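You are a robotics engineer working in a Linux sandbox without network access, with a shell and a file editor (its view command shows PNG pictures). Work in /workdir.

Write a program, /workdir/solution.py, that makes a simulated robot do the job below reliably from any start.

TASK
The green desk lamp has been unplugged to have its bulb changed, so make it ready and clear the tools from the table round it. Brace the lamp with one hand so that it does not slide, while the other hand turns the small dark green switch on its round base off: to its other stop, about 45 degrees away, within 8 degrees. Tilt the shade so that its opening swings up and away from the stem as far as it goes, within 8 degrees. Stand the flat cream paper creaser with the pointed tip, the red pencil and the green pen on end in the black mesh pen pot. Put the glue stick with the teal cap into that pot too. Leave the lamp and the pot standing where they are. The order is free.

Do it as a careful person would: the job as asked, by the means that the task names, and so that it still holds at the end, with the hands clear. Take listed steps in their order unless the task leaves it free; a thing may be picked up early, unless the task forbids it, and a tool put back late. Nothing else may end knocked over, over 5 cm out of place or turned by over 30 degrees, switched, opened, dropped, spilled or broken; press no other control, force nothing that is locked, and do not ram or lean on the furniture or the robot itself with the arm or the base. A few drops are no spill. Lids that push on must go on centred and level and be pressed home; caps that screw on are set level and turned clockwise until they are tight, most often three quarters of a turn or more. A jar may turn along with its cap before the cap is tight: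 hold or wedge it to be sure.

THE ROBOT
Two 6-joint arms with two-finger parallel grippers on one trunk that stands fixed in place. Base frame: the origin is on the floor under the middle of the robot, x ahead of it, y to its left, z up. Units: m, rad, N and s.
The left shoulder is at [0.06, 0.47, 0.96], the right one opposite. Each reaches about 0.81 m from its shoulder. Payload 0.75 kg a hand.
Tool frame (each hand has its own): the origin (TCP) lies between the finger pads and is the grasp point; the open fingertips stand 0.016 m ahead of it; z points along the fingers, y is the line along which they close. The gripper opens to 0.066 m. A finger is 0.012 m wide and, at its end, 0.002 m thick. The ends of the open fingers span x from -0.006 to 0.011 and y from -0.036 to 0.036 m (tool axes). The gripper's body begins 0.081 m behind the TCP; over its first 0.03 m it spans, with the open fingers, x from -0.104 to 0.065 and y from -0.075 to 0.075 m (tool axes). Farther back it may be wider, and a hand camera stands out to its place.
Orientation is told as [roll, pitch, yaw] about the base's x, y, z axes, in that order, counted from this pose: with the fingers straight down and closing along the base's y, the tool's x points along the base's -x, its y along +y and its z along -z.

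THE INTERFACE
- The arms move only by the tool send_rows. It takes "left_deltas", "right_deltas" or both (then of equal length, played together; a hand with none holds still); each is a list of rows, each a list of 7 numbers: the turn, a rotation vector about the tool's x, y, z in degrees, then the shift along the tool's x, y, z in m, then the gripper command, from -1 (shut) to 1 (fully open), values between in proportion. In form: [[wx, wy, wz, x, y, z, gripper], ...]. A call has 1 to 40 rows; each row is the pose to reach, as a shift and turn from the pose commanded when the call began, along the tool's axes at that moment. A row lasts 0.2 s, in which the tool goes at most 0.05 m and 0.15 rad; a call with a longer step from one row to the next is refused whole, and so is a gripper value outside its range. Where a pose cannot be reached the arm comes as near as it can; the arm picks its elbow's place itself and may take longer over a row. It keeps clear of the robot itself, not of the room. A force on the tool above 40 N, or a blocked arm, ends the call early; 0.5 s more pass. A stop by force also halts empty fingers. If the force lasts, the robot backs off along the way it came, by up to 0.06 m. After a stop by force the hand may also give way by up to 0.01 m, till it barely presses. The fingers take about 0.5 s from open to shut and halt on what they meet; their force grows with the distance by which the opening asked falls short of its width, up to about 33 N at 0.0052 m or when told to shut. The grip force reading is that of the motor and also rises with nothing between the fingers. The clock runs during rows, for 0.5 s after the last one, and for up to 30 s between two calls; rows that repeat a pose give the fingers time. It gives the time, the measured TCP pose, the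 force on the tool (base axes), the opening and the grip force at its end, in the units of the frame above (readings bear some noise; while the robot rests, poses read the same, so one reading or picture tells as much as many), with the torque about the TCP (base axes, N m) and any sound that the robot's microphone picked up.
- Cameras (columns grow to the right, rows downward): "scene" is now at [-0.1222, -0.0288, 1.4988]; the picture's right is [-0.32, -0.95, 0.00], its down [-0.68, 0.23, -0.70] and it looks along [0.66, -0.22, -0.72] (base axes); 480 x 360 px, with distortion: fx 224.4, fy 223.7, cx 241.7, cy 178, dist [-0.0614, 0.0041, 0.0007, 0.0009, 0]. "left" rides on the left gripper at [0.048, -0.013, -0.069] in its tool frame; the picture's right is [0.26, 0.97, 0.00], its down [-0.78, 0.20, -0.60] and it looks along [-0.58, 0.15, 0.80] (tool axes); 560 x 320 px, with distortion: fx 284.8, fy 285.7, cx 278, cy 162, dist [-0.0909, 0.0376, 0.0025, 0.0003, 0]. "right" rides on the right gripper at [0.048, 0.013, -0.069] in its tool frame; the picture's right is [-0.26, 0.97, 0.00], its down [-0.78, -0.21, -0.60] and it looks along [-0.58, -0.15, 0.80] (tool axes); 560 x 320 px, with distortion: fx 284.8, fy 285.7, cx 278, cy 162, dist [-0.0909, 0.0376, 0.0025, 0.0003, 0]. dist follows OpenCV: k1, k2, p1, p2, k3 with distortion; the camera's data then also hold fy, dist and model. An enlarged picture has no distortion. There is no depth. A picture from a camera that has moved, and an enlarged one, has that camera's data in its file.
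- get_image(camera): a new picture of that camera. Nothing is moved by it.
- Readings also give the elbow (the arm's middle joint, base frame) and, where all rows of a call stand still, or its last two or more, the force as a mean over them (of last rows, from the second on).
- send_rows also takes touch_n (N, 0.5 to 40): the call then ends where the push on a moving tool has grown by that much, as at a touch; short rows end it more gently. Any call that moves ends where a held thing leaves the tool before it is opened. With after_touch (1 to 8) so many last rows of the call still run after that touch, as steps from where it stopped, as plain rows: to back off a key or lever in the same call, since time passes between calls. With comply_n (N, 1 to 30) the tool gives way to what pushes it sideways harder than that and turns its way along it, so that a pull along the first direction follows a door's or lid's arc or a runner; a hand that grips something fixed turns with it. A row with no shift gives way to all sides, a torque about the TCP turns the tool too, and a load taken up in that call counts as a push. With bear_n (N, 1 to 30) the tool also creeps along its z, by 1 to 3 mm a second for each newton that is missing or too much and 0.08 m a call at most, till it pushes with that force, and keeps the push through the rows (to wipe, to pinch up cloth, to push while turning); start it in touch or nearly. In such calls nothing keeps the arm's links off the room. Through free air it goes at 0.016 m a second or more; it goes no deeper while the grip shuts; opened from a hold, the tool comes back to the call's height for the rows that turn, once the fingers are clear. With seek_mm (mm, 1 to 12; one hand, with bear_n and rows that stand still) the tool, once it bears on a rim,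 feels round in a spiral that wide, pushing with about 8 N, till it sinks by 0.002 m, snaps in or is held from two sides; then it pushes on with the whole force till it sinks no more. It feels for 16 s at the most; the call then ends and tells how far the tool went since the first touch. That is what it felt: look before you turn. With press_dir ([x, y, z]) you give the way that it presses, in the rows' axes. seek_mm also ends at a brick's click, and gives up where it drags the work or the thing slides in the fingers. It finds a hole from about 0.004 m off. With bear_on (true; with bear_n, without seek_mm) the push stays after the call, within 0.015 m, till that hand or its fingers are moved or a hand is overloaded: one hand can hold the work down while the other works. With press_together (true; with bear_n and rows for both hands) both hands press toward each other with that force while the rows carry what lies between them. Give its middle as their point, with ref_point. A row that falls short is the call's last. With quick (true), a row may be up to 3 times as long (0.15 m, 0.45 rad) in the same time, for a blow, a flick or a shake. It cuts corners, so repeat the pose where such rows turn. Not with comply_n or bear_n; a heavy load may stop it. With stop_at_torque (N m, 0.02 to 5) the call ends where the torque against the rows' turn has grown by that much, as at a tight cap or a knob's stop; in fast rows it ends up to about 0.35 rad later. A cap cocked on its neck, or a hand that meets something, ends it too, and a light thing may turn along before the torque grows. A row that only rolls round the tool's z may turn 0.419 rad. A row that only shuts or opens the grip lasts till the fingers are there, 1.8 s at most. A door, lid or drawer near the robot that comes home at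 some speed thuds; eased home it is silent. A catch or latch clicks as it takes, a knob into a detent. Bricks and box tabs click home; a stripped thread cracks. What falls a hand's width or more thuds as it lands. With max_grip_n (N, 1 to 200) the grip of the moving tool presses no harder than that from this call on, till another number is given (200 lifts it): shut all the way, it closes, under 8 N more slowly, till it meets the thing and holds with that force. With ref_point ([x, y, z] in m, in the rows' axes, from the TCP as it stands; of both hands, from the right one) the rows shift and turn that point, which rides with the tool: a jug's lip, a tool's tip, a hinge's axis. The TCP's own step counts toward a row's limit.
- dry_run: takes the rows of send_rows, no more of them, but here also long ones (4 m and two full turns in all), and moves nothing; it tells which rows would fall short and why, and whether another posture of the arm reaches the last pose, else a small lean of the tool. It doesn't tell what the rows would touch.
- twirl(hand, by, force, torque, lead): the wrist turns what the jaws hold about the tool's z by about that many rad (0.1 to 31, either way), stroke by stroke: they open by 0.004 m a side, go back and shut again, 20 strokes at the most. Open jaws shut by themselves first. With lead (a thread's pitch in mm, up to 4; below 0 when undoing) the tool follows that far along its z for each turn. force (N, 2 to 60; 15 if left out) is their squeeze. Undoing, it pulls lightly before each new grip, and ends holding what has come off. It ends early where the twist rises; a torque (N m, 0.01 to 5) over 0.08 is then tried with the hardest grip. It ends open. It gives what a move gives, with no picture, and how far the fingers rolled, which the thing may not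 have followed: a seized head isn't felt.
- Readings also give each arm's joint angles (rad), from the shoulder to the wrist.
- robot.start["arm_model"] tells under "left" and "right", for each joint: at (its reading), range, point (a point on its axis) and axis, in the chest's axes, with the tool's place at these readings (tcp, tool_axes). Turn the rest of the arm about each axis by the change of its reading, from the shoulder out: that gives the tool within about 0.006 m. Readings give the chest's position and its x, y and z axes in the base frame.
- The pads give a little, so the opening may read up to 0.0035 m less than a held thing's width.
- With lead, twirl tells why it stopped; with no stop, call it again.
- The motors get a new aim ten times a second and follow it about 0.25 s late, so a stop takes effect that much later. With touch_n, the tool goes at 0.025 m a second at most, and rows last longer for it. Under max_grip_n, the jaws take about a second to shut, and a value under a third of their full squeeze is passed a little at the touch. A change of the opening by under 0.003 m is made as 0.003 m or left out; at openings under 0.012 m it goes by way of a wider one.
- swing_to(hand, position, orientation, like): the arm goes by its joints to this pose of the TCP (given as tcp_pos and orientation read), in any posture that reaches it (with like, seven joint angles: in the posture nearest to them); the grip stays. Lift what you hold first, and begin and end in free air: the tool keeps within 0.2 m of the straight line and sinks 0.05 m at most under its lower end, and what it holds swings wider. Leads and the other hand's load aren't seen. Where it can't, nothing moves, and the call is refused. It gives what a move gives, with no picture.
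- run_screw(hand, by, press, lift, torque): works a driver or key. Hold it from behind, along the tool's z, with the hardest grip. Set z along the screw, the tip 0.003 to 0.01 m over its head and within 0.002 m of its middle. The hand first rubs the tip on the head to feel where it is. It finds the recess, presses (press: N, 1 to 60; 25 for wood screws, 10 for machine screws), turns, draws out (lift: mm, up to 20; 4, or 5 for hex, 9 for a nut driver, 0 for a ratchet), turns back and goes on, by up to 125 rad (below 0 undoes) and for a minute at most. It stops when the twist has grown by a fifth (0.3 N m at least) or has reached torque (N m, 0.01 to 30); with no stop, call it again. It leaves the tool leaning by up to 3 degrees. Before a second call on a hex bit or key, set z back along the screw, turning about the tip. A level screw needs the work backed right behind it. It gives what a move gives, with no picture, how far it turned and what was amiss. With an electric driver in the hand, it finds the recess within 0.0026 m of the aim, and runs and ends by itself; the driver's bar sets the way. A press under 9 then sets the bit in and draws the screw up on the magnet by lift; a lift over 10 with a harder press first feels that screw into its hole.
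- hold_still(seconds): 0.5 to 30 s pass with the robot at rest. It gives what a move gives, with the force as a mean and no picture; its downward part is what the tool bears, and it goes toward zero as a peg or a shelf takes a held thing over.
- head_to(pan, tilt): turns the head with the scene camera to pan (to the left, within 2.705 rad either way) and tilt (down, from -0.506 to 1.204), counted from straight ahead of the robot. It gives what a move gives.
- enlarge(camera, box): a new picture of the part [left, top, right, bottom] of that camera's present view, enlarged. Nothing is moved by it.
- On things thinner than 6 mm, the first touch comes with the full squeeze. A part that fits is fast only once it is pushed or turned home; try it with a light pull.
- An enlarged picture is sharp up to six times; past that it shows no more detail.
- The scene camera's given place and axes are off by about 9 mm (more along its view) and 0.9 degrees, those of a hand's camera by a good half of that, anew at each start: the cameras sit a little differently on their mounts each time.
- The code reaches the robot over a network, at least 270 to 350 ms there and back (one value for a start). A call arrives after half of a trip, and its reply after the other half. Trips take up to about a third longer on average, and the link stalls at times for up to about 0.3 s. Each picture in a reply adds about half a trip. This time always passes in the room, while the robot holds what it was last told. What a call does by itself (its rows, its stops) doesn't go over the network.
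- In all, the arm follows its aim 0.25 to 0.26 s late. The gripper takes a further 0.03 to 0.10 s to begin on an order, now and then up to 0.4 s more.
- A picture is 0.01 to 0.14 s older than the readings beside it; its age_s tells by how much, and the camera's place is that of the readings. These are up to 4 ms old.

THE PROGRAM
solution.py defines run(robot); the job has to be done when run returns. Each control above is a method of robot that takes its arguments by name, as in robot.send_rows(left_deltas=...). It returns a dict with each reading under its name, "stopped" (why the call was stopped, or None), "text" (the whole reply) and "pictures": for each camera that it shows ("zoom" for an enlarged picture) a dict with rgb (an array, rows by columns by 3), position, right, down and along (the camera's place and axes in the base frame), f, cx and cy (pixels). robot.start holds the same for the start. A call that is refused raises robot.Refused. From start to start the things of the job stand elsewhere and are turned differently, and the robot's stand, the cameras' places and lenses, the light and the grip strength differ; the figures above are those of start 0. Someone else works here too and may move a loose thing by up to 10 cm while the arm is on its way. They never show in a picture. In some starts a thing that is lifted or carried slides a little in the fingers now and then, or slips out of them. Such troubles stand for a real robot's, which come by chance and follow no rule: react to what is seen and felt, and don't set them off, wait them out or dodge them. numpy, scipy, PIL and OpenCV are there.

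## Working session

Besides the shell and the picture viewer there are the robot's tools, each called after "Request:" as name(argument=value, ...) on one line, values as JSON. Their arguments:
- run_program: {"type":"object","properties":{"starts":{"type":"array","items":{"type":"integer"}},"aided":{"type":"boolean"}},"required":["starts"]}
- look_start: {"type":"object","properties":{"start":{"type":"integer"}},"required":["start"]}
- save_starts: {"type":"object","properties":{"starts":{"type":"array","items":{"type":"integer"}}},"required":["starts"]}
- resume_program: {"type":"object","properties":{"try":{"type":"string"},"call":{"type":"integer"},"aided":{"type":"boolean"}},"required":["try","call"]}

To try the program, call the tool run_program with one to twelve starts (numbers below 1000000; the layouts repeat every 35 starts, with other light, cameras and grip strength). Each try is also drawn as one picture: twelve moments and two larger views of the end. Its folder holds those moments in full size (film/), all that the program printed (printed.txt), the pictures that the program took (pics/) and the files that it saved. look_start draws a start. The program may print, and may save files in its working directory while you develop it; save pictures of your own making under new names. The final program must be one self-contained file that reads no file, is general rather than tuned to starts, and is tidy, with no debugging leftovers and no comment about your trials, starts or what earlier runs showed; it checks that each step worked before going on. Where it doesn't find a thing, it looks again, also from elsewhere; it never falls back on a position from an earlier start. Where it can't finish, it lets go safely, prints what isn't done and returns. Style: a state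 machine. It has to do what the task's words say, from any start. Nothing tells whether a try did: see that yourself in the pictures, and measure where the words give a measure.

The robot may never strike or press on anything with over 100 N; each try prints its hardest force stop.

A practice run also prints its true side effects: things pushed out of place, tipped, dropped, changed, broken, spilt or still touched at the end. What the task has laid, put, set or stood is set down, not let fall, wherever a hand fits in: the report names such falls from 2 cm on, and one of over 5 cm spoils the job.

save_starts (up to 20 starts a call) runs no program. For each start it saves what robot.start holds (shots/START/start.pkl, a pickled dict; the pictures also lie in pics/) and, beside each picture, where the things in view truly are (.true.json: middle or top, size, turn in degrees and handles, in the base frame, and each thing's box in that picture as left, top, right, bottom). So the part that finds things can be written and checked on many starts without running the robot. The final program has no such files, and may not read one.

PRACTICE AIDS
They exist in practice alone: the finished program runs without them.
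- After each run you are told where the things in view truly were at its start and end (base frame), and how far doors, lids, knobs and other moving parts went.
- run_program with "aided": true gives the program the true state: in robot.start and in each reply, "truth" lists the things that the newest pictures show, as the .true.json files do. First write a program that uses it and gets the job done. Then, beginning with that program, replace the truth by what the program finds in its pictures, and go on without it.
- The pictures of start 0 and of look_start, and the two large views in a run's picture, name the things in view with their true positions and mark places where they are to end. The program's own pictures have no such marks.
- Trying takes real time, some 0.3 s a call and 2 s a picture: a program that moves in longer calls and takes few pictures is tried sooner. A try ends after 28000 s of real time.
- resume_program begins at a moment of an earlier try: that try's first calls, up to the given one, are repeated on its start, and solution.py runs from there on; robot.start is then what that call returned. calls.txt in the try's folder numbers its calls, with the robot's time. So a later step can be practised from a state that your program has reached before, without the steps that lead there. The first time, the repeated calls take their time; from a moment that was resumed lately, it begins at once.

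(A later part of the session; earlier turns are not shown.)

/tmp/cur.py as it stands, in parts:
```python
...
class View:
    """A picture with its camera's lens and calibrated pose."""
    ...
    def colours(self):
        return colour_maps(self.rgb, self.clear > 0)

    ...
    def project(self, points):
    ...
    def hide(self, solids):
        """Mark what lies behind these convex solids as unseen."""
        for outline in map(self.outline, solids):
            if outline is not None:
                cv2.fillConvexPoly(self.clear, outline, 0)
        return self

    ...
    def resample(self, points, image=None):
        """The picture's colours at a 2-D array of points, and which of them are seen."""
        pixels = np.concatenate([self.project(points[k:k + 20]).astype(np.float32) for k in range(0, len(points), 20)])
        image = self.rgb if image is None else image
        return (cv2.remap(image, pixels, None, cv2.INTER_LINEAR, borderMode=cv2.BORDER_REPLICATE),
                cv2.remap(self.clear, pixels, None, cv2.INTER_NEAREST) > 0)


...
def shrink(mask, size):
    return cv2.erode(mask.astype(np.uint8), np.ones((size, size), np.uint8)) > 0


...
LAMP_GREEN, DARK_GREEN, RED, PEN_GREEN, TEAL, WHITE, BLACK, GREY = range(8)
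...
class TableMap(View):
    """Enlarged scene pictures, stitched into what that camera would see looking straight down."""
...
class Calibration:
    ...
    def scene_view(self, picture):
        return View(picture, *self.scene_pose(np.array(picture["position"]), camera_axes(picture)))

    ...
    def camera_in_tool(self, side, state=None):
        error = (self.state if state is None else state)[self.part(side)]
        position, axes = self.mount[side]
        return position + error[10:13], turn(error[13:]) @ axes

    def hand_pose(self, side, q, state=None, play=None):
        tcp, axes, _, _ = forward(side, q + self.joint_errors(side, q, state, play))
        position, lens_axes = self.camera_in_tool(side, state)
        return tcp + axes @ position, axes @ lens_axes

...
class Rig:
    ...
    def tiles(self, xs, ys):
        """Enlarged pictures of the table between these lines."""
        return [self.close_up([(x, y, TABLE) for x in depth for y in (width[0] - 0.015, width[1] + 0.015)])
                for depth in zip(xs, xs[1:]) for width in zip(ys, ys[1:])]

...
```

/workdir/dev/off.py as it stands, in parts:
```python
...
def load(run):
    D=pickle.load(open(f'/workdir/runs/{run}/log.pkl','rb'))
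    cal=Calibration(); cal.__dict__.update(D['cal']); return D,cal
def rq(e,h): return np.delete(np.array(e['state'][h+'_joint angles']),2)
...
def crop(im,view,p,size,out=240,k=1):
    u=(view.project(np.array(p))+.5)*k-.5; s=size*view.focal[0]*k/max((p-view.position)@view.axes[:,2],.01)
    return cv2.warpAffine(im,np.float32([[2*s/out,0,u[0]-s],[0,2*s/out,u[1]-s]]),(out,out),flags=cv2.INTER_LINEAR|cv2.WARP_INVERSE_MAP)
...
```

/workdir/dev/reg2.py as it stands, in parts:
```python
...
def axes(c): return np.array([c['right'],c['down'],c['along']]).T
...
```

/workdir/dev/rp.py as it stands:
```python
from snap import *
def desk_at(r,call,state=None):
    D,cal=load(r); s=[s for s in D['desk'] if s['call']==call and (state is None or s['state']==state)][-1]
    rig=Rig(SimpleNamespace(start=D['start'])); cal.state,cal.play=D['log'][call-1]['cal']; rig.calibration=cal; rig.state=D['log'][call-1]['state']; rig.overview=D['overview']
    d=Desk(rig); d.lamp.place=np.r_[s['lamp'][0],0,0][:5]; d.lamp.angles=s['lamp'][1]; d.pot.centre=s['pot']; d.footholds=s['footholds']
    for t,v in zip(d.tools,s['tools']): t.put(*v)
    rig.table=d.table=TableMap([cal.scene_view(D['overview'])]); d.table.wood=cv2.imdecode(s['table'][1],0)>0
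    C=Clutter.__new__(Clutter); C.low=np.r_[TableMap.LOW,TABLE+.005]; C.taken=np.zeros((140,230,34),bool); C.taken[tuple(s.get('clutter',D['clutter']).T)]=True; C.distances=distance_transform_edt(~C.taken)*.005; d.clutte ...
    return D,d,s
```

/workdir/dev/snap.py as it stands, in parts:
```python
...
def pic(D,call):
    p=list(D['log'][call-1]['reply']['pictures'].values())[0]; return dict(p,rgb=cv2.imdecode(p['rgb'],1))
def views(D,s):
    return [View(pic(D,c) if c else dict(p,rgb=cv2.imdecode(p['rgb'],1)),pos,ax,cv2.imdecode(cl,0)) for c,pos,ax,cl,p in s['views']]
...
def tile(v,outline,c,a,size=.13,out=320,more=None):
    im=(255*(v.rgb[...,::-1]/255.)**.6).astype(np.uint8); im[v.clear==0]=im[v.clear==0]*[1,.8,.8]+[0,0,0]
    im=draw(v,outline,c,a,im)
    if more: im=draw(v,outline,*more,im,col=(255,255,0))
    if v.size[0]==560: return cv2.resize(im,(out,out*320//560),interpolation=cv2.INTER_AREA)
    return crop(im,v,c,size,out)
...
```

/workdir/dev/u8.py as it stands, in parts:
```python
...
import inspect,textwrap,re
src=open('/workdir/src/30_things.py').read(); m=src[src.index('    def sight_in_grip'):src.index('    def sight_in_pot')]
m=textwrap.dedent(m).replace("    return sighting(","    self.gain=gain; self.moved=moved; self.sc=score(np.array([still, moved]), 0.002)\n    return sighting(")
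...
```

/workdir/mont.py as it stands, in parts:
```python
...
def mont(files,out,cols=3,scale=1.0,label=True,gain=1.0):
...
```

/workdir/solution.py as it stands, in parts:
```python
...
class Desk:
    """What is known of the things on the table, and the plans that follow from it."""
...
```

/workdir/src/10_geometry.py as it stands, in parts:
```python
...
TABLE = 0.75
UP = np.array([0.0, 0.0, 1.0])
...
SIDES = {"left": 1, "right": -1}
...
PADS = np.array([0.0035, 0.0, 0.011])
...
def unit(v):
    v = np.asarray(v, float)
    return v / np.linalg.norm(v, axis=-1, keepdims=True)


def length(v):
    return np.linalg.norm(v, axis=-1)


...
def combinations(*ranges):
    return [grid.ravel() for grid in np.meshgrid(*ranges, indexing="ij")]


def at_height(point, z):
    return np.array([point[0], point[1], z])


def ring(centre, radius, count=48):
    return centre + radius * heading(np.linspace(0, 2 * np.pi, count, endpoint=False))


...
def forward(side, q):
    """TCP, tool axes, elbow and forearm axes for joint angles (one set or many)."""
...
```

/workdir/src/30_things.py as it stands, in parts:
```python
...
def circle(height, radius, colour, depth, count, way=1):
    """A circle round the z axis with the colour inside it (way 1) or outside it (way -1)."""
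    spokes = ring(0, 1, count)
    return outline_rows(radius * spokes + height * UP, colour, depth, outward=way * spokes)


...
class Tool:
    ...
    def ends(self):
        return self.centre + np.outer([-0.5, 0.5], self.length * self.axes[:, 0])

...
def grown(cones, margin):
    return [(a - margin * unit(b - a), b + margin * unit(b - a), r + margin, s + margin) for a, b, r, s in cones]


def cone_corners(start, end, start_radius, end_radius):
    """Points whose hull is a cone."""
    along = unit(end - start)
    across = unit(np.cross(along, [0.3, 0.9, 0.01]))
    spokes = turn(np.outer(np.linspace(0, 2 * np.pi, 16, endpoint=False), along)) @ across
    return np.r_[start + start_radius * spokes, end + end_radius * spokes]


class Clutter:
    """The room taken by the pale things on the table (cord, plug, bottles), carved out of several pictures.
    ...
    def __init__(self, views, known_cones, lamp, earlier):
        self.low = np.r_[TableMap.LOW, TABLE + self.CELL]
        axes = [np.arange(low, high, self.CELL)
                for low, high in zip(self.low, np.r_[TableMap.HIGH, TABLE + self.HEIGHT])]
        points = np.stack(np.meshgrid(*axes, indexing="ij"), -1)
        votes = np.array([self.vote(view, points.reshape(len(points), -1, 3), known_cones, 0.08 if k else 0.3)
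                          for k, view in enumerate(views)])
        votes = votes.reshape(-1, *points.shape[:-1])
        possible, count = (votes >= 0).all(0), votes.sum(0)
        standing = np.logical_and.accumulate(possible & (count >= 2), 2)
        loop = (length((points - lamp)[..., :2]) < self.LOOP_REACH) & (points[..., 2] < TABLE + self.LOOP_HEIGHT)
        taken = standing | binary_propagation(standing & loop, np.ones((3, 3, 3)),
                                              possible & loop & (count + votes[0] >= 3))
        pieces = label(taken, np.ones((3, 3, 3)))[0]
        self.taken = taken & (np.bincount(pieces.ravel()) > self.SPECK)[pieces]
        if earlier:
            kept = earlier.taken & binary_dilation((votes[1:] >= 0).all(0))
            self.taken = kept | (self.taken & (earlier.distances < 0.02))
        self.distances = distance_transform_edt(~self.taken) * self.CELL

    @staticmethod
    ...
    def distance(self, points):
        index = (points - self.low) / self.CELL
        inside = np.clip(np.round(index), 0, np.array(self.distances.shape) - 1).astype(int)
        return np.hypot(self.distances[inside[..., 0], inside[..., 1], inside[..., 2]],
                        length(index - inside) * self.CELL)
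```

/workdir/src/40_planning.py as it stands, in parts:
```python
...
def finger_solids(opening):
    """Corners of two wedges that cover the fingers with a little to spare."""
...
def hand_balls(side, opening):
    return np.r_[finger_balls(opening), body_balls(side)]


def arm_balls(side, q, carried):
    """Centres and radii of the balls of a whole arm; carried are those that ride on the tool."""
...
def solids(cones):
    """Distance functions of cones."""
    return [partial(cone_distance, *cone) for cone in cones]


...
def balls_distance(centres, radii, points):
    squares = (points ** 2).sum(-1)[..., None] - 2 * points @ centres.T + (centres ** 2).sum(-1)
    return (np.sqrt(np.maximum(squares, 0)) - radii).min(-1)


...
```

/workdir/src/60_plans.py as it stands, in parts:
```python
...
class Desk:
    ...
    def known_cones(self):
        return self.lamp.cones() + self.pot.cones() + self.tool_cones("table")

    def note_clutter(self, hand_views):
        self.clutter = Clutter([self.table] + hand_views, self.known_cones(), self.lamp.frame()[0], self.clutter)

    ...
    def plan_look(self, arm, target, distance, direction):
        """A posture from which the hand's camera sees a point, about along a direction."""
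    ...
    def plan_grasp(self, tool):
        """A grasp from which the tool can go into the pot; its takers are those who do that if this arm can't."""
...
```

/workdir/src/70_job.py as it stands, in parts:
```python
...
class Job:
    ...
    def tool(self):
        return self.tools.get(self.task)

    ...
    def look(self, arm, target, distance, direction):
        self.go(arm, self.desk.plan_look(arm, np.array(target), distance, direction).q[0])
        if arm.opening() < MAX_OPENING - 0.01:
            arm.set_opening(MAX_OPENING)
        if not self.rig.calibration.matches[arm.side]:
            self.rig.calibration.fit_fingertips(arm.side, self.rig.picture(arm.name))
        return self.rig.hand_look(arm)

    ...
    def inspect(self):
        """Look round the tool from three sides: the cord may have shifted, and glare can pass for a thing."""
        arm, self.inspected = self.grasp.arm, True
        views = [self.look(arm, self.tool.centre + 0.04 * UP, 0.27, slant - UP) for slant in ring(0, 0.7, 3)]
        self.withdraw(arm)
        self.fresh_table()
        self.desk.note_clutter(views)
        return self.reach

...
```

```bash
cd /workdir/dev && cat > w6.py <<'E'
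from rp import *
D0,d,s=desk_at('042_start319',196,'reach')
P=d.clutter.low+np.argwhere(d.clutter.taken)*.005
P=P[(P[:,0]>.555)&(P[:,0]<.64)&(P[:,1]>-.16)&(P[:,1]<-.12)&(P[:,2]>.785)]
D,cal=load('043_start319'); views=[]; ims=[]
for c in (198,200,202):
    e=D['log'][c-1]; h=e['kw']['camera']; cal.state,cal.play=D['log'][c]['cal']; p=pic(D,c)
    clear=View(p,*cal.camera_in_tool(SIDES[h])).hide(finger_solids(e['state'][h+'_opening'])).clear
    v=View(p,*cal.hand_pose(SIDES[h],rq(e,h)),clear); views.append(v)
    vote=Clutter.vote(v,P[None].astype(np.float32),d.known_cones(),.08)[0]
    print(c,v.position,[(vote==k).sum() for k in (-1,0,1)])
    im=cv2.copyMakeBorder(v.rgb[...,::-1].copy(),160,0,0,0,cv2.BORDER_CONSTANT)
    for x,k in zip(v.project(P),vote): cv2.circle(im,(int(x[0]),int(x[1])+160),1,[(255,0,255),(255,128,0),(0,0,255)][k+1],-1)
    ims.append(im)
mont(ims,'/tmp/m2.png',3)
E
python3 w6.py
```

```text
198 [ 0.393 -0.236  1.02 ] [np.int64(1), np.int64(45), np.int64(0)]
200 [ 0.577 -0.329  1.029] [np.int64(0), np.int64(46), np.int64(0)]
202 [ 0.537 -0.14   1.055] [np.int64(8), np.int64(38), np.int64(0)]
```

View /tmp/m2.png

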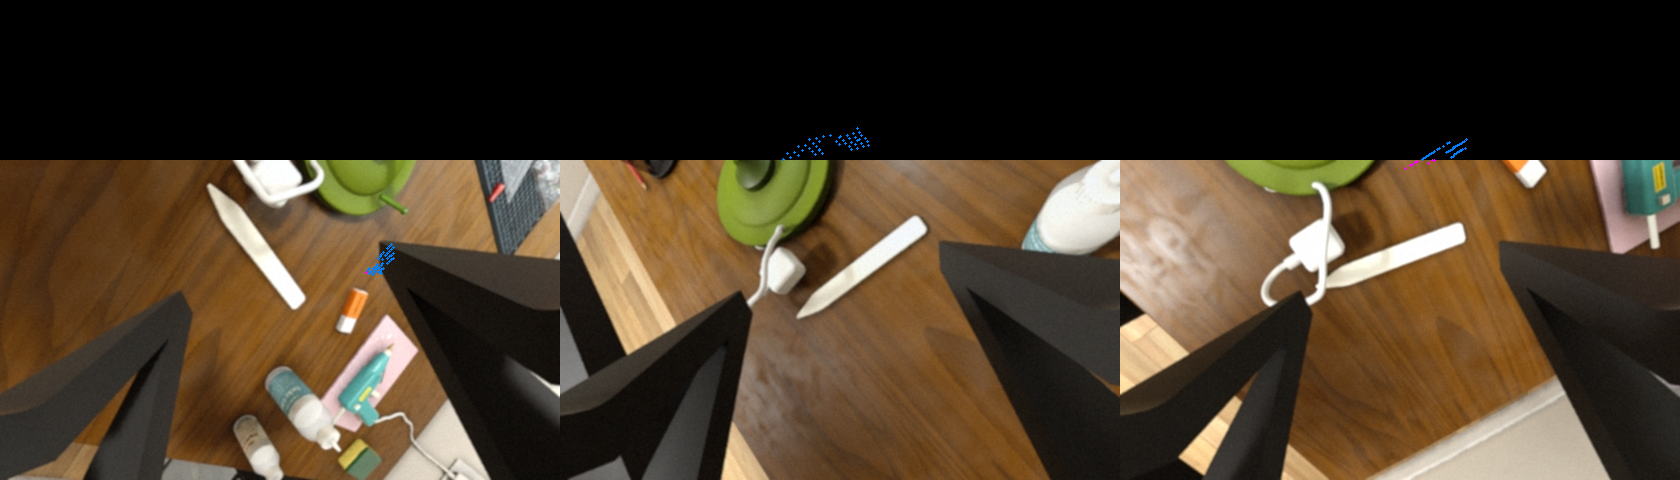

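```bash
cd /workdir/dev && cat > w7.py <<'E'
from rp import *
cases=[('042_start319',196,2),('043_start138',192,2),('043_start143',43,0),('043_start137',220,3),('043_start126',273,3),('043_start126',195,2)]
def schemes(t):
    c=t.centre; e=[at_height((x+c)/2,TABLE+.06) for x in t.ends()]; m=at_height(c,TABLE+.06)
    return {'3 centre .27':[(c+.04*UP,.27,s-UP) for s in ring(0,.7,3)],
            '3 centre .36':[(m,.36,s-UP) for s in ring(0,.6,3)],
            '4 centre .36':[(m,.36,s-UP) for s in ring(0,.6,4)],
            '4 ends .32':[(e[k%2],.32,s-UP) for k,s in enumerate(ring(0,.6,4))],
            '4 ends .36':[(e[k%2],.36,s-UP) for k,s in enumerate(ring(0,.6,4))],
            '3 centre .42':[(m,.42,s-UP) for s in ring(0,.6,3)]}
res={}
for r,call,ti in cases:
    D,d,s=desk_at(r,call,'reach'); t=d.tools[ti]; arm=d.rig.arms['right' if t.centre[1]<-.1 else 'left']
    G=np.array(combinations(np.arange(-.14,.141,.01),np.arange(-.14,.141,.01),np.arange(.01,.11,.015))).T+at_height(t.centre,TABLE)
    holds=[t.centre+k*.05*t.axes[:,0] for k in (-1,1)]
    G=G[np.min([length((G-h)[:,:2]) for h in holds],0)<.085]
    G=G[np.min([f(G) for f in solids(d.known_cones())],0)>.005]
    p=D['start']['pictures'][arm.name]; cal=d.rig.calibration
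    clear=View(p,*cal.camera_in_tool(arm.side)).hide(finger_solids(.066)).clear
    for name,sc in schemes(t).items():
        seen=[]; dirs=[]
        for target,dist,direction in sc:
            q=d.plan_look(arm,target,dist,direction).q[0]; tcp,ax=forward(arm.side,q)[:2]; pos,la=cal.camera_in_tool(arm.side)
            v=View(p,tcp+ax@pos,ax@la,clear.copy()).hide([cone_corners(*c) for c in grown(d.known_cones(),.002)]); v.clear=shrink(v.clear,7).astype(np.uint8)
            seen.append(v.resample(G[None].astype(np.float32))[1][0]); dirs.append(unit(target-v.position))
        n=np.sum(seen,0); dirs=np.array(dirs)
        res.setdefault(name,[]).append(((n>=1).mean(),(n>=2).mean(),np.degrees(np.arccos((dirs@dirs.T).min()))))
for k,v in res.items():
    v=np.array(v); print(f'{k:14}','>=1',v[:,0].round(2),'>=2',v[:,1].round(2),'span',v[:,2].round())
E
time python3 w7.py
```

```text
3 centre .27   >=1 [0.92 0.95 0.98 0.95 0.95 0.96] >=2 [0.71 0.77 0.9  0.66 0.77 0.73] span [45. 52. 53. 54. 50. 54.]
3 centre .36   >=1 [0.92 0.95 0.98 0.91 0.98 0.94] >=2 [0.82 0.87 0.89 0.79 0.93 0.84] span [45. 38. 45. 42. 37. 42.]
4 centre .36   >=1 [0.97 0.96 0.98 0.96 0.97 0.96] >=2 [0.9  0.91 0.92 0.88 0.95 0.91] span [49. 50. 41. 50. 51. 50.]
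4 ends .32     >=1 [0.97 0.97 1.   0.96 0.98 0.96] >=2 [0.86 0.92 0.92 0.89 0.95 0.92] span [47. 55. 45. 52. 56. 50.]
4 ends .36     >=1 [0.97 0.96 0.98 0.95 0.98 0.95] >=2 [0.86 0.92 0.92 0.87 0.95 0.9 ] span [51. 44. 41. 47. 51. 47.]
3 centre .42   >=1 [0.94 0.95 0.96 0.91 0.97 0.9 ] >=2 [0.84 0.88 0.88 0.82 0.91 0.8 ] span [40. 42. 45. 38. 43. 36.]
real	0m9.136s
user	0m8.866s
sys	0m0.480s
```

```bash
cd /workdir && python3 - <<'E'
import pickle, numpy as np
def sub(f,a,b):
    s=open(f).read(); assert s.count(a)==1,(f,a,s.count(a)); open(f,'w').write(s.replace(a,b))
sub('src/70_job.py','''        """Look round the tool from three sides: the cord may have shifted, and glare can pass for a thing."""
        arm, self.inspected = self.grasp.arm, True
        views = [self.look(arm, self.tool.centre + 0.04 * UP, 0.27, slant - UP) for slant in ring(0, 0.7, 3)]
''','''        """Look round the tool's two halves from four sides: the cord may have shifted, and glare passes for a thing."""
        arm, self.inspected = self.grasp.arm, True
        halves = [at_height((self.tool.centre + end) / 2, TABLE + 0.06) for end in self.tool.ends()]
        views = [self.look(arm, half, 0.32, slant - UP) for half, slant in zip(2 * halves, ring(0, 0.6, 4))]
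''')
D=pickle.load(open('runs/042_start319/log.pkl','rb')); I=D['clutter']; P=np.array([.15,-.55,.755])+I*.005
I=I[(P[:,0]>.555)&(P[:,0]<.64)&(P[:,1]>-.16)&(P[:,1]<-.12)&(P[:,2]>.785)]
open('dev/streak.py','w').write(f'''

_ns = Desk.note_surroundings
def _with_streak(self, views):
    _ns(self, views)
    self.clutter.taken[tuple(np.array({I.tolist()}).T)] = True
    self.clutter.distances = distance_transform_edt(~self.clutter.taken) * 0.005
Desk.note_surroundings = _with_streak
''')
E
awk 'length>120' src/*.py; cat src/*.py dev/rec.py dev/streak.py > solution.py; python3 -c "import solution"
```

```text
(no output)
```

Request:
run_program(starts=[319,284,249,214], aided=true)

```text
start 319: the program ran to its end; ended at 833 s after 290 calls; force stops 0; side effects: none; picture: runs/044_start319/film.png
truly, at the start (base frame, m): green desk lamp middle [0.547, -0.035, 0.941], turned 135.0 degrees; lamp shade middle [0.559, 0.005, 1.062], turned to 2.5 degrees (shut -35.0, open 20.0); bone folder middle [0.536, -0.206, 0.752], turned 169.0 degrees; pen pot middle [0.446, 0.203, 0.799], turned -104.0 degrees; pencil middle [0.379, 0.286, 0.754], turned -89.0 degrees; pen middle [0.299, -0.056, 0.755], turned -103.0 degrees; glue stick middle [0.382, -0.158, 0.798], turned -94.0 degrees
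truly, at the end (base frame, m): green desk lamp middle [0.541, -0.029, 0.941], turned 141.0 degrees; lamp switch middle [0.614, -0.059, 0.783], turned to -0.0 degrees (shut 0.0, open 45.0); lamp shade middle [0.571, 0.038, 1.096], turned to -34.7 degrees (shut -35.0, open 20.0); bone folder middle [0.432, 0.206, 0.828], turned -58.0 degrees; pen pot middle [0.446, 0.203, 0.799], turned -104.0 degrees; pencil middle [0.443, 0.181, 0.828], turned 34.0 degrees; pen middle [0.453, 0.204, 0.812], turned 147.0 degrees; glue stick middle [0.464, 0.216, 0.803], turned -126.0 degrees
truly, parts that move: lamp shade turns from -35 (shut) to 20 (open) degrees: 2.5 at the start, -35 to 3 on the way, -34.7 at the end; lamp switch turns from 0 (shut) to 45 (open) degrees: 45 at the start, 0 to 45 on the way, -0 at the end; glue gun trigger slides from 0 (shut) to 12 (open) mm: -0 at the start, -0 to -0 on the way, -0 at the end; glue gun switch slides from 0 (shut) to 7 (open) mm: 0 at the start, 0 to 0 on the way, 0 at the end
Setback in reach: the pencil is not where it was.
The job is done.

start 284: the program ran to its end; ended at 824 s after 280 calls; force stops 0; side effects: none; picture: runs/044_start284/film.png
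truly, at the start (base frame, m): green desk lamp middle [0.547, -0.035, 0.941], turned 135.0 degrees; lamp shade middle [0.559, 0.005, 1.062], turned to 2.5 degrees (shut -35.0, open 20.0); bone folder middle [0.536, -0.206, 0.752], turned 169.0 degrees; pen pot middle [0.446, 0.203, 0.799], turned -104.0 degrees; pencil middle [0.379, 0.286, 0.754], turned -89.0 degrees; pen middle [0.299, -0.056, 0.755], turned -103.0 degrees; glue stick middle [0.382, -0.158, 0.798], turned -94.0 degrees
truly, at the end (base frame, m): green desk lamp middle [0.545, -0.032, 0.941], turned 136.0 degrees; lamp switch middle [0.614, -0.069, 0.783], turned to -0.0 degrees (shut 0.0, open 45.0); lamp shade middle [0.58, 0.031, 1.096], turned to -34.7 degrees (shut -35.0, open 20.0); bone folder middle [0.462, 0.184, 0.838], turned 169.0 degrees; pen pot middle [0.446, 0.203, 0.799], turned -104.0 degrees; pencil middle [0.428, 0.2, 0.826], turned 44.0 degrees; pen middle [0.434, 0.193, 0.814], turned 104.0 degrees; glue stick middle [0.464, 0.213, 0.802], turned -137.0 degrees
truly, parts that move: lamp shade turns from -35 (shut) to 20 (open) degrees: 2.5 at the start, -35 to 3 on the way, -34.7 at the end; lamp switch turns from 0 (shut) to 45 (open) degrees: 45 at the start, 0 to 45 on the way, -0 at the end; glue gun trigger slides from 0 (shut) to 12 (open) mm: -0 at the start, -0 to -0 on the way, -0 at the end; glue gun switch slides from 0 (shut) to 7 (open) mm: 0 at the start, 0 to 0 on the way, 0 at the end
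The job is done.

start 249: the program ran to its end; ended at 832 s after 286 calls; force stops 0; side effects: none; picture: runs/044_start249/film.png
truly, at the start (base frame, m): green desk lamp middle [0.547, -0.035, 0.941], turned 135.0 degrees; lamp shade middle [0.559, 0.005, 1.062], turned to 2.5 degrees (shut -35.0, open 20.0); bone folder middle [0.536, -0.206, 0.752], turned 169.0 degrees; pen pot middle [0.446, 0.203, 0.799], turned -104.0 degrees; pencil middle [0.379, 0.286, 0.754], turned -89.0 degrees; pen middle [0.299, -0.056, 0.755], turned -103.0 degrees; glue stick middle [0.382, -0.158, 0.798], turned -94.0 degrees
truly, at the end (base frame, m): green desk lamp middle [0.546, -0.033, 0.941], turned 135.0 degrees; lamp shade middle [0.582, 0.03, 1.096], turned to -34.7 degrees (shut -35.0, open 20.0); bone folder middle [0.435, 0.175, 0.838], turned 81.0 degrees; pen pot middle [0.446, 0.203, 0.799], turned -104.0 degrees; pencil middle [0.424, 0.204, 0.827], turned 44.0 degrees; pen middle [0.45, 0.2, 0.812], turned 140.0 degrees; glue stick middle [0.465, 0.214, 0.802], turned -133.0 degrees
truly, parts that move: lamp shade turns from -35 (shut) to 20 (open) degrees: 2.5 at the start, -35 to 3 on the way, -34.7 at the end; lamp switch turns from 0 (shut) to 45 (open) degrees: 45 at the start, 0 to 45 on the way, -0 at the end; glue gun trigger slides from 0 (shut) to 12 (open) mm: -0 at the start, -0 to -0 on the way, -0 at the end; glue gun switch slides from 0 (shut) to 7 (open) mm: 0 at the start, 0 to 0 on the way, 0 at the end
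Setback in reach: the pencil is not where it was.
The job is done.

start 214: the program ran to its end; ended at 796 s after 285 calls; force stops 0; side effects: none; picture: runs/044_start214/film.png
truly, at the start (base frame, m): green desk lamp middle [0.547, -0.035, 0.941], turned 135.0 degrees; lamp switch middle [0.607, -0.073, 0.791], turned to 45.0 degrees (shut 0.0, open 45.0); lamp shade middle [0.559, 0.005, 1.062], turned to 2.5 degrees (shut -35.0, open 20.0); bone folder middle [0.536, -0.206, 0.752], turned 169.0 degrees; pen pot middle [0.446, 0.203, 0.799], turned -104.0 degrees; pencil middle [0.379, 0.286, 0.754], turned -89.0 degrees; pen middle [0.299, -0.056, 0.755], turned -103.0 degrees; glue stick middle [0.382, -0.158, 0.798], turned -94.0 degrees
truly, at the end (base frame, m): green desk lamp middle [0.543, -0.032, 0.941], turned 135.0 degrees; lamp switch middle [0.612, -0.069, 0.783], turned to -0.0 degrees (shut 0.0, open 45.0); lamp shade middle [0.579, 0.031, 1.096], turned to -34.7 degrees (shut -35.0, open 20.0); bone folder middle [0.434, 0.202, 0.827], turned -31.0 degrees; pen pot middle [0.446, 0.203, 0.799], turned -104.0 degrees; pencil middle [0.425, 0.226, 0.837], turned 2.0 degrees; pen middle [0.453, 0.202, 0.812], turned 133.0 degrees; glue stick middle [0.467, 0.212, 0.802], turned -133.0 degrees
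truly, parts that move: lamp switch turns from 0 (shut) to 45 (open) degrees: 45 at the start, -0 to 45 on the way, -0 at the end; lamp shade turns from -35 (shut) to 20 (open) degrees: 2.5 at the start, -35 to 3 on the way, -34.7 at the end; glue gun trigger slides from 0 (shut) to 12 (open) mm: -0 at the start, -0 to -0 on the way, -0 at the end; glue gun switch slides from 0 (shut) to 7 (open) mm: 0 at the start, 0 to 0 on the way, 0 at the end
The job is done.
```

```bash
cd /workdir && cp dev/final_040.py solution.py && for s in 319 284 249 214; do echo "== $s"; grep -E "== inspect|== reach|grasp|cramped|lift|!!" runs/044_start$s/notes.txt | sed -n '/reach paper/,$p' | sed 's/  */ /g' | cut -c1-110; done; echo; grep -B6 -A3 '!!' runs/044_start319/notes.txt runs/044_start249/notes.txt | grep -E "near|table pencil|!!" | cut -c1-190
```

```text
== 319
#197 == reach paper creaser t548 cpu110 mb373
#197 grasp r az-153 t0 0.64 [-41,0,14]
#197 cramped True [29,11,3,16,29]
#197 == inspect paper creaser t548 cpu124 mb373
#210 == reach paper creaser t605 cpu127 mb383
#210 grasp r az-153 t0 0.64 [-41,0,14]
#210 cramped True [29,11,3,16,29]
#219 lift [0,-40,5]
#246 == reach pencil t716 cpu159 mb384
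#246 grasp l az-23 t0 4.32 [60,0,12]
#246 cramped False [27,34,23,34,28]
#250 !! the pencil is not where it was
#255 == reach pencil t741 cpu166 mb384
#255 grasp l az170 t0 4.32 [60,0,12]
#255 cramped False [80,71,56,71,82]
#263 lift [-20,0,5]
== 284
#196 == reach paper creaser t553 cpu110 mb354
#196 grasp r az163 t0 -0.82 [46,0,14]
#196 cramped True [3,3,3,3,3]
#196 == inspect paper creaser t553 cpu125 mb354
#209 == reach paper creaser t612 cpu128 mb376
#209 grasp r az-158 t0 1.29 [-41,0,14]
#209 cramped False [52,37,17,42,53]
#219 lift [0,-40,5]
#248 == reach pencil t732 cpu162 mb377
#248 grasp l az157 t0 4.20 [46,0,12]
#248 cramped False [68,57,47,59,71]
#255 lift [0,0,60]
== 249
#194 == reach paper creaser t555 cpu110 mb345
#194 grasp r az29 t0 1.34 [46,0,14]
#194 cramped True [3,3,3,3,3]
#194 == inspect paper creaser t555 cpu122 mb345
#207 == reach paper creaser t610 cpu125 mb395
#207 grasp r az26 t0 3.83 [-41,0,14]
#207 cramped False [53,38,20,42,54]
#218 lift [0,-40,5]
#245 == reach pencil t716 cpu146 mb395
#245 grasp l az-90 t30 3.99 [50,0,42]
#245 cramped False [45,29,19,24,30]
#249 !! the pencil is not where it was
#254 == reach pencil t744 cpu152 mb395
#254 grasp l az127 t0 4.33 [60,0,12]
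#254 cramped False [75,61,52,64,76]
#261 lift [0,0,60]
== 214
#203 == reach paper creaser t550 cpu110 mb343
#203 grasp r az-146 t0 0.53 [-38,0,14]
#203 cramped True [3,3,3,3,3]
#203 == inspect paper creaser t550 cpu123 mb343
#216 == reach paper creaser t606 cpu127 mb379
#216 grasp r az28 t0 3.04 [-41,0,14]
#216 cramped False [54,40,22,44,55]
#226 lift [0,-40,5]
#253 == reach pencil t706 cpu146 mb380
#253 grasp l az160 t0 3.05 [60,0,12]
#253 cramped False [36,39,28,39,36]
#260 lift [0,0,60]

runs/044_start319/notes.txt-#250   near pencil c-0.00 s1.71 [382,283,754] [ 0.01 -1.    0.  ] [0,-1,0] T[412,361,754] y-89 t0
runs/044_start319/notes.txt:#250 !! the pencil is not where it was
runs/044_start249/notes.txt-#249   near pencil c-0.00 s1.88 [382,285,754] [ 0. -1.  0.] [0,0,0] T[327,215,754] y-92 t0
runs/044_start249/notes.txt:#249 !! the pencil is not where it was
```

```bash
cd /workdir/dev && cat > w8.py <<'E'
from rp import *
r='044_start319'
D,d,s=desk_at(r,210,'reach'); t=d.tools[2]; g=d.plan_grasp(t)
c,rad=arm_balls(g.arm.side,g.q,hand_balls(g.arm.side,g.opening)); gap=d.clutter.distance(c)-rad
i,j=np.unravel_index(gap.argmin(),gap.shape); print('gap',gap.min(),'ball',c[i,j],rad[j],'hold',((PADS-g.grip[0])@g.grip[1][:,0]))
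P=d.clutter.low+np.argwhere(d.clutter.taken)*.005
P=P[balls_distance(c.reshape(-1,3),np.tile(rad,len(c)),P)<.012]; print(len(P),P.min(0),P.max(0))
D,cal=load(r); ims=[]
for k in range(198,210):
    e=D['log'][k-1]
    if e['control']!='get_image': continue
    h=e['kw']['camera']; cal.state,cal.play=D['log'][k]['cal']; p=pic(D,k)
    clear=View(p,*cal.camera_in_tool(SIDES[h])).hide(finger_solids(e['state'][h+'_opening'])).clear
    v=View(p,*cal.hand_pose(SIDES[h],rq(e,h)),clear)
    vote=Clutter.vote(v,P[None].astype(np.float32),d.known_cones(),.08)[0]
    print(k,v.position,[int((vote==k).sum()) for k in (-1,0,1)])
    im=cv2.copyMakeBorder(v.rgb[...,::-1].copy(),80,0,0,0,cv2.BORDER_CONSTANT)
    for x,k in zip(v.project(P),vote): cv2.circle(im,(int(x[0]),int(x[1])+80),1,[(255,0,255),(255,128,0),(0,0,255)][k+1],-1)
    ims.append(im)
mont(ims,'/tmp/m2.png',2)
E
python3 w8.py
```

```text
gap -0.0028507873239307802 ball [ 0.58  -0.153  0.854] 0.018 hold -0.045
13 [ 0.575 -0.145  0.835] [ 0.6   -0.14   0.855]
200 [ 0.408 -0.25   1.078] [1, 1, 11]
202 [ 0.468 -0.37   1.078] [0, 13, 0]
205 [ 0.584 -0.263  1.127] [2, 11, 0]
207 [ 0.425 -0.118  1.108] [7, 6, 0]
```

View /tmp/m2.png

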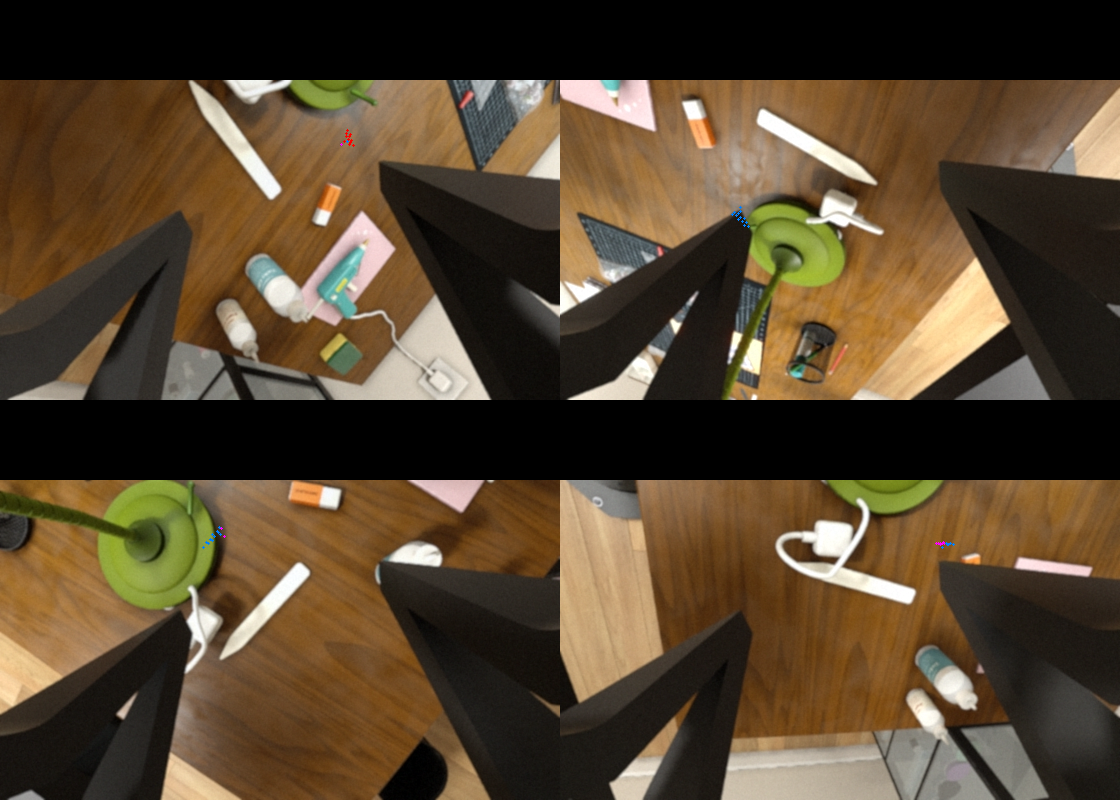

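```bash
cd /workdir/dev && cat > w9.py <<'E'
from rp import *
D,cal=load('044_start319'); ims=[]
for k in (200,207):
    e=D['log'][k-1]; h=e['kw']['camera']; cal.state,cal.play=D['log'][k]['cal']; p=pic(D,k)
    clear=View(p,*cal.camera_in_tool(SIDES[h])).hide(finger_solids(e['state'][h+'_opening'])).clear
    v=View(p,*cal.hand_pose(SIDES[h],rq(e,h)),clear)
    pale=np.nan_to_num(np.maximum(v.colours[WHITE],v.colours[TEAL]))
    m=cv2.applyColorMap((np.clip(pale/.4,0,1)*255).astype(np.uint8),cv2.COLORMAP_JET); m[pale<=.08]=0; m[clear==0]=90
    ims+=[v.rgb[...,::-1].copy(),m]
mont(ims,'/tmp/m2.png',2)
E
python3 w9.py
```

```text
(no output)
```

View /tmp/m2.png

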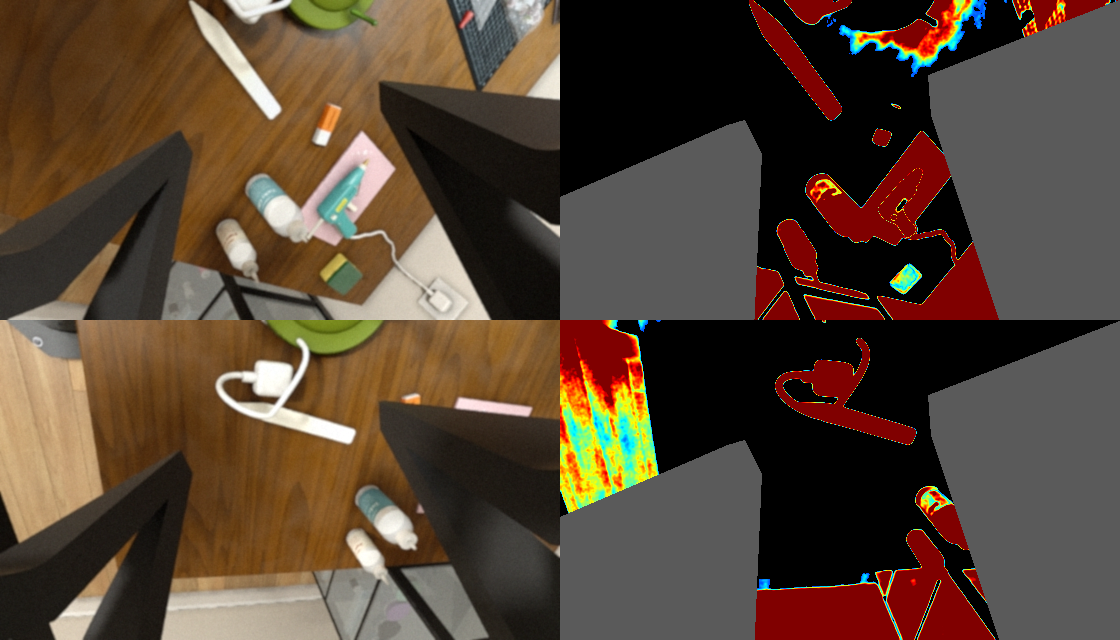

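```bash
cd /workdir && python3 - <<'E'
def sub(f,a,b):
    s=open(f).read(); assert s.count(a)==1,(f,a,s.count(a)); open(f,'w').write(s.replace(a,b))
sub('src/30_things.py','''        pieces = label(taken, np.ones((3, 3, 3)))[0]
        self.taken = taken & (np.bincount(pieces.ravel()) > self.SPECK)[pieces]
        if earlier:
            kept = earlier.taken & binary_dilation((votes[1:] >= 0).all(0))
            self.taken = kept | (self.taken & (earlier.distances < 0.02))
''','''        if earlier:
            taken = (taken & (earlier.distances < 0.02)) | (earlier.taken & binary_dilation((votes[1:] >= 0).all(0)))
        pieces = label(taken, np.ones((3, 3, 3)))[0]
        self.taken = taken & (np.bincount(pieces.ravel()) > self.SPECK)[pieces]
''')
E
awk 'length>120' src/*.py; cd dev; cat > w10.py <<'E'
from rp import *
ims=[]
for r in ['044_start319','044_start284','044_start249','044_start214']:
    D,cal=load(r); k=[k for k,s in enumerate(D['desk']) if s['state']=='inspect'][0]; a,b=D['desk'][k]['call'],D['desk'][k+1]['call']
    _,d,s=desk_at(r,a,'inspect'); views=[]; tiles=[]
    for c in range(a+1,b+1):
        e=D['log'][c-1]; cal.state,cal.play=D['log'][c]['cal']
        if e['control']=='enlarge': tiles.append(cal.scene_view(pic(D,c)))
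        if e['control']!='get_image': continue
        h=e['kw']['camera']; p=pic(D,c)
        clear=View(p,*cal.camera_in_tool(SIDES[h])).hide(finger_solids(e['state'][h+'_opening'])).clear
        views.append(View(p,*cal.hand_pose(SIDES[h],rq(e,h)),clear))
    d.table=TableMap(tiles); d.note_clutter(views)
    P=d.clutter.low+np.argwhere(d.clutter.taken)*.005
    print(r,'streak cells left',((P[:,0]>.555)&(P[:,0]<.64)&(P[:,1]>-.16)&(P[:,1]<-.12)&(P[:,2]>.785)).sum())
    g=d.plan_grasp(d.tools[2]); c,rad=arm_balls(g.arm.side,g.q,hand_balls(g.arm.side,g.opening))
    print('   hold %.0f gap %.0f'%(((PADS-g.grip[0])@g.grip[1][:,0])*1000,(d.clutter.distance(c)-rad).min()*1000),'relay'*bool(g.takers))
    for v in views[1:]:
        im=cv2.resize(v.rgb[...,::-1],None,fx=2,fy=2); Q=P[length(P-[.48,-.15,.79])<.18]
        for x in v.project(Q): cv2.circle(im,tuple(int(2*a) for a in x),0,(255,64,0),-1)
        ims.append(crop(im,SimpleNamespace(project=lambda p:2*v.project(p),position=v.position,focal=2*v.focal,axes=v.axes),np.array([.5,-.16,.79]),.11,330))
mont(ims,'/tmp/m2.png',3)
E
grep -n "def crop" -A6 off.py; python3 w10.py
```

```text
44:def crop(im,view,p,size,out=240,k=1):
45-    u=(view.project(np.array(p))+.5)*k-.5; s=size*view.focal[0]*k/max((p-view.position)@view.axes[:,2],.01)
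46-    return cv2.warpAffine(im,np.float32([[2*s/out,0,u[0]-s],[0,2*s/out,u[1]-s]]),(out,out),flags=cv2.INTER_LINEAR|cv2.WARP_INVERSE_MAP)
47-def zooms(D,cal): return [cal.scene_view(e['reply']['pictures']['zoom']) for e in D['log'] if e['control']=='enlarge']
48-def drawlamp(v,L,k=1):
49-    im=draw(v,L.BODY,*L.frame(),k=k)
50-    for p in L.OUTLINES: draw(v,L.OUTLINES[p],*L.part_frame(p),im,k=k)
044_start319 streak cells left 0
   hold -45 gap 15 
044_start284 streak cells left 0
   hold -45 gap 17 
044_start249 streak cells left 0
   hold -45 gap 20 
044_start214 streak cells left 0
   hold -45 gap 22 
```

View /tmp/m2.png

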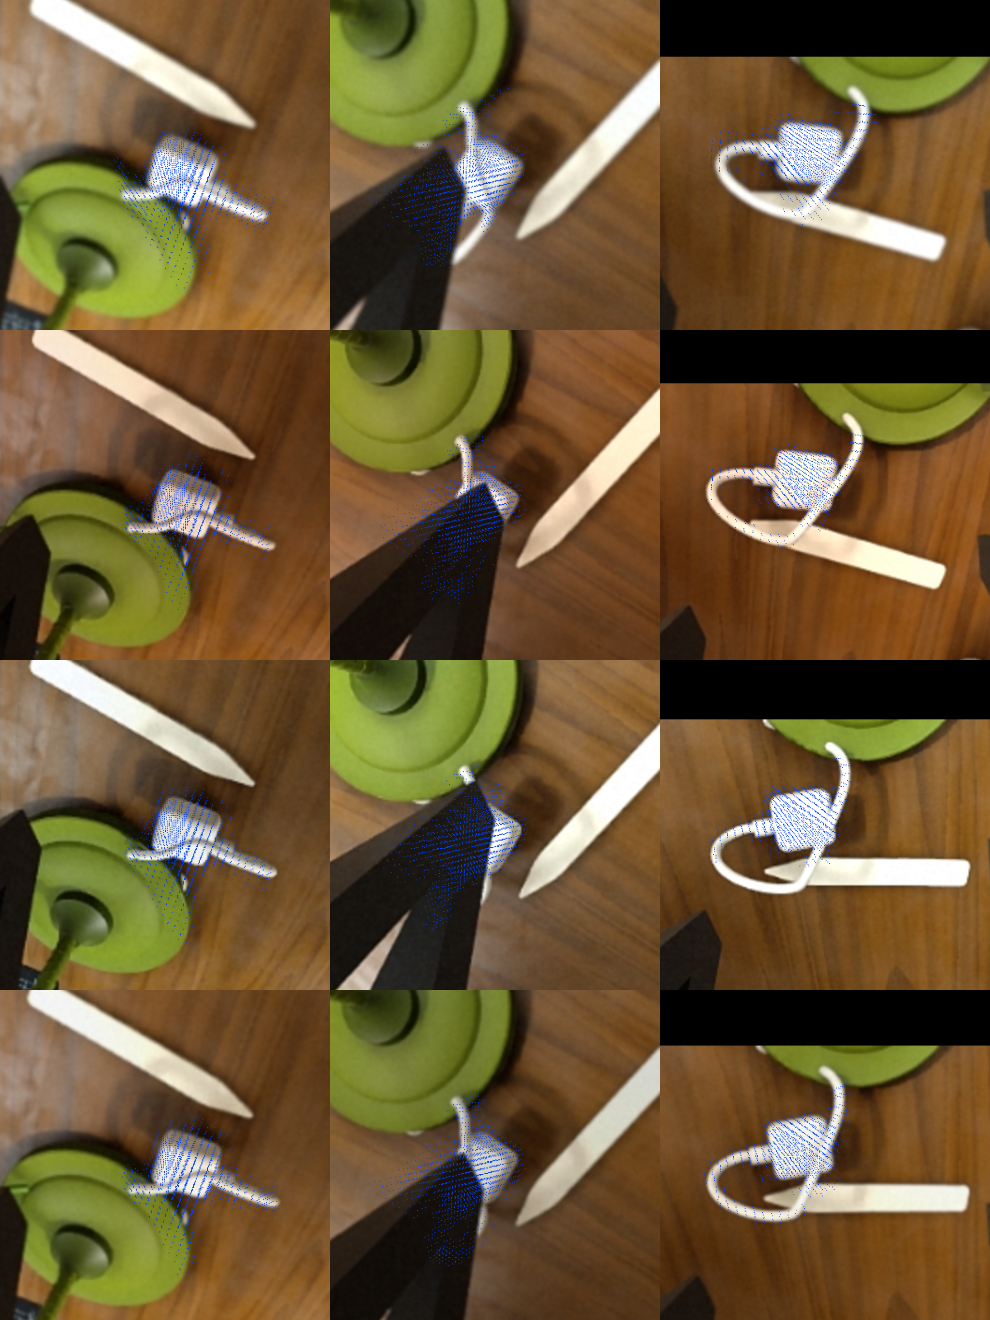

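```bash
cd /workdir && python3 - <<'E'
def sub(f,a,b):
    s=open(f).read(); assert s.count(a)==1,(f,a,s.count(a)); open(f,'w').write(s.replace(a,b))
sub('src/30_things.py','''        standing = np.logical_and.accumulate(possible & (count >= 2), 2)
        loop = (length((points - lamp)[..., :2]) < self.LOOP_REACH) & (points[..., 2] < TABLE + self.LOOP_HEIGHT)
        taken = standing | binary_propagation(standing & loop, np.ones((3, 3, 3)),
                                              possible & loop & (count + votes[0] >= 3))
        if earlier:
            taken = (taken & (earlier.distances < 0.02)) | (earlier.taken & binary_dilation((votes[1:] >= 0).all(0)))
''','''        likely = possible & (count >= 2)
        if earlier:
            taken = (likely & (earlier.distances < 0.02)) | (earlier.taken & binary_dilation((votes[1:] >= 0).all(0)))
        else:
            standing = np.logical_and.accumulate(likely, 2)
            loop = (length((points - lamp)[..., :2]) < self.LOOP_REACH) & (points[..., 2] < TABLE + self.LOOP_HEIGHT)
            taken = standing | binary_propagation(standing & loop, np.ones((3, 3, 3)),
                                                  possible & loop & (count + votes[0] >= 3))
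''')
E
awk 'length>120' src/*.py; cd dev; python3 w10.py
```

```text
044_start319 streak cells left 17
   hold -45 gap -3 
044_start284 streak cells left 0
   hold -60 gap 19 relay
044_start249 streak cells left 0
   hold -45 gap 18 
044_start214 streak cells left 0
   hold -45 gap 13 
```

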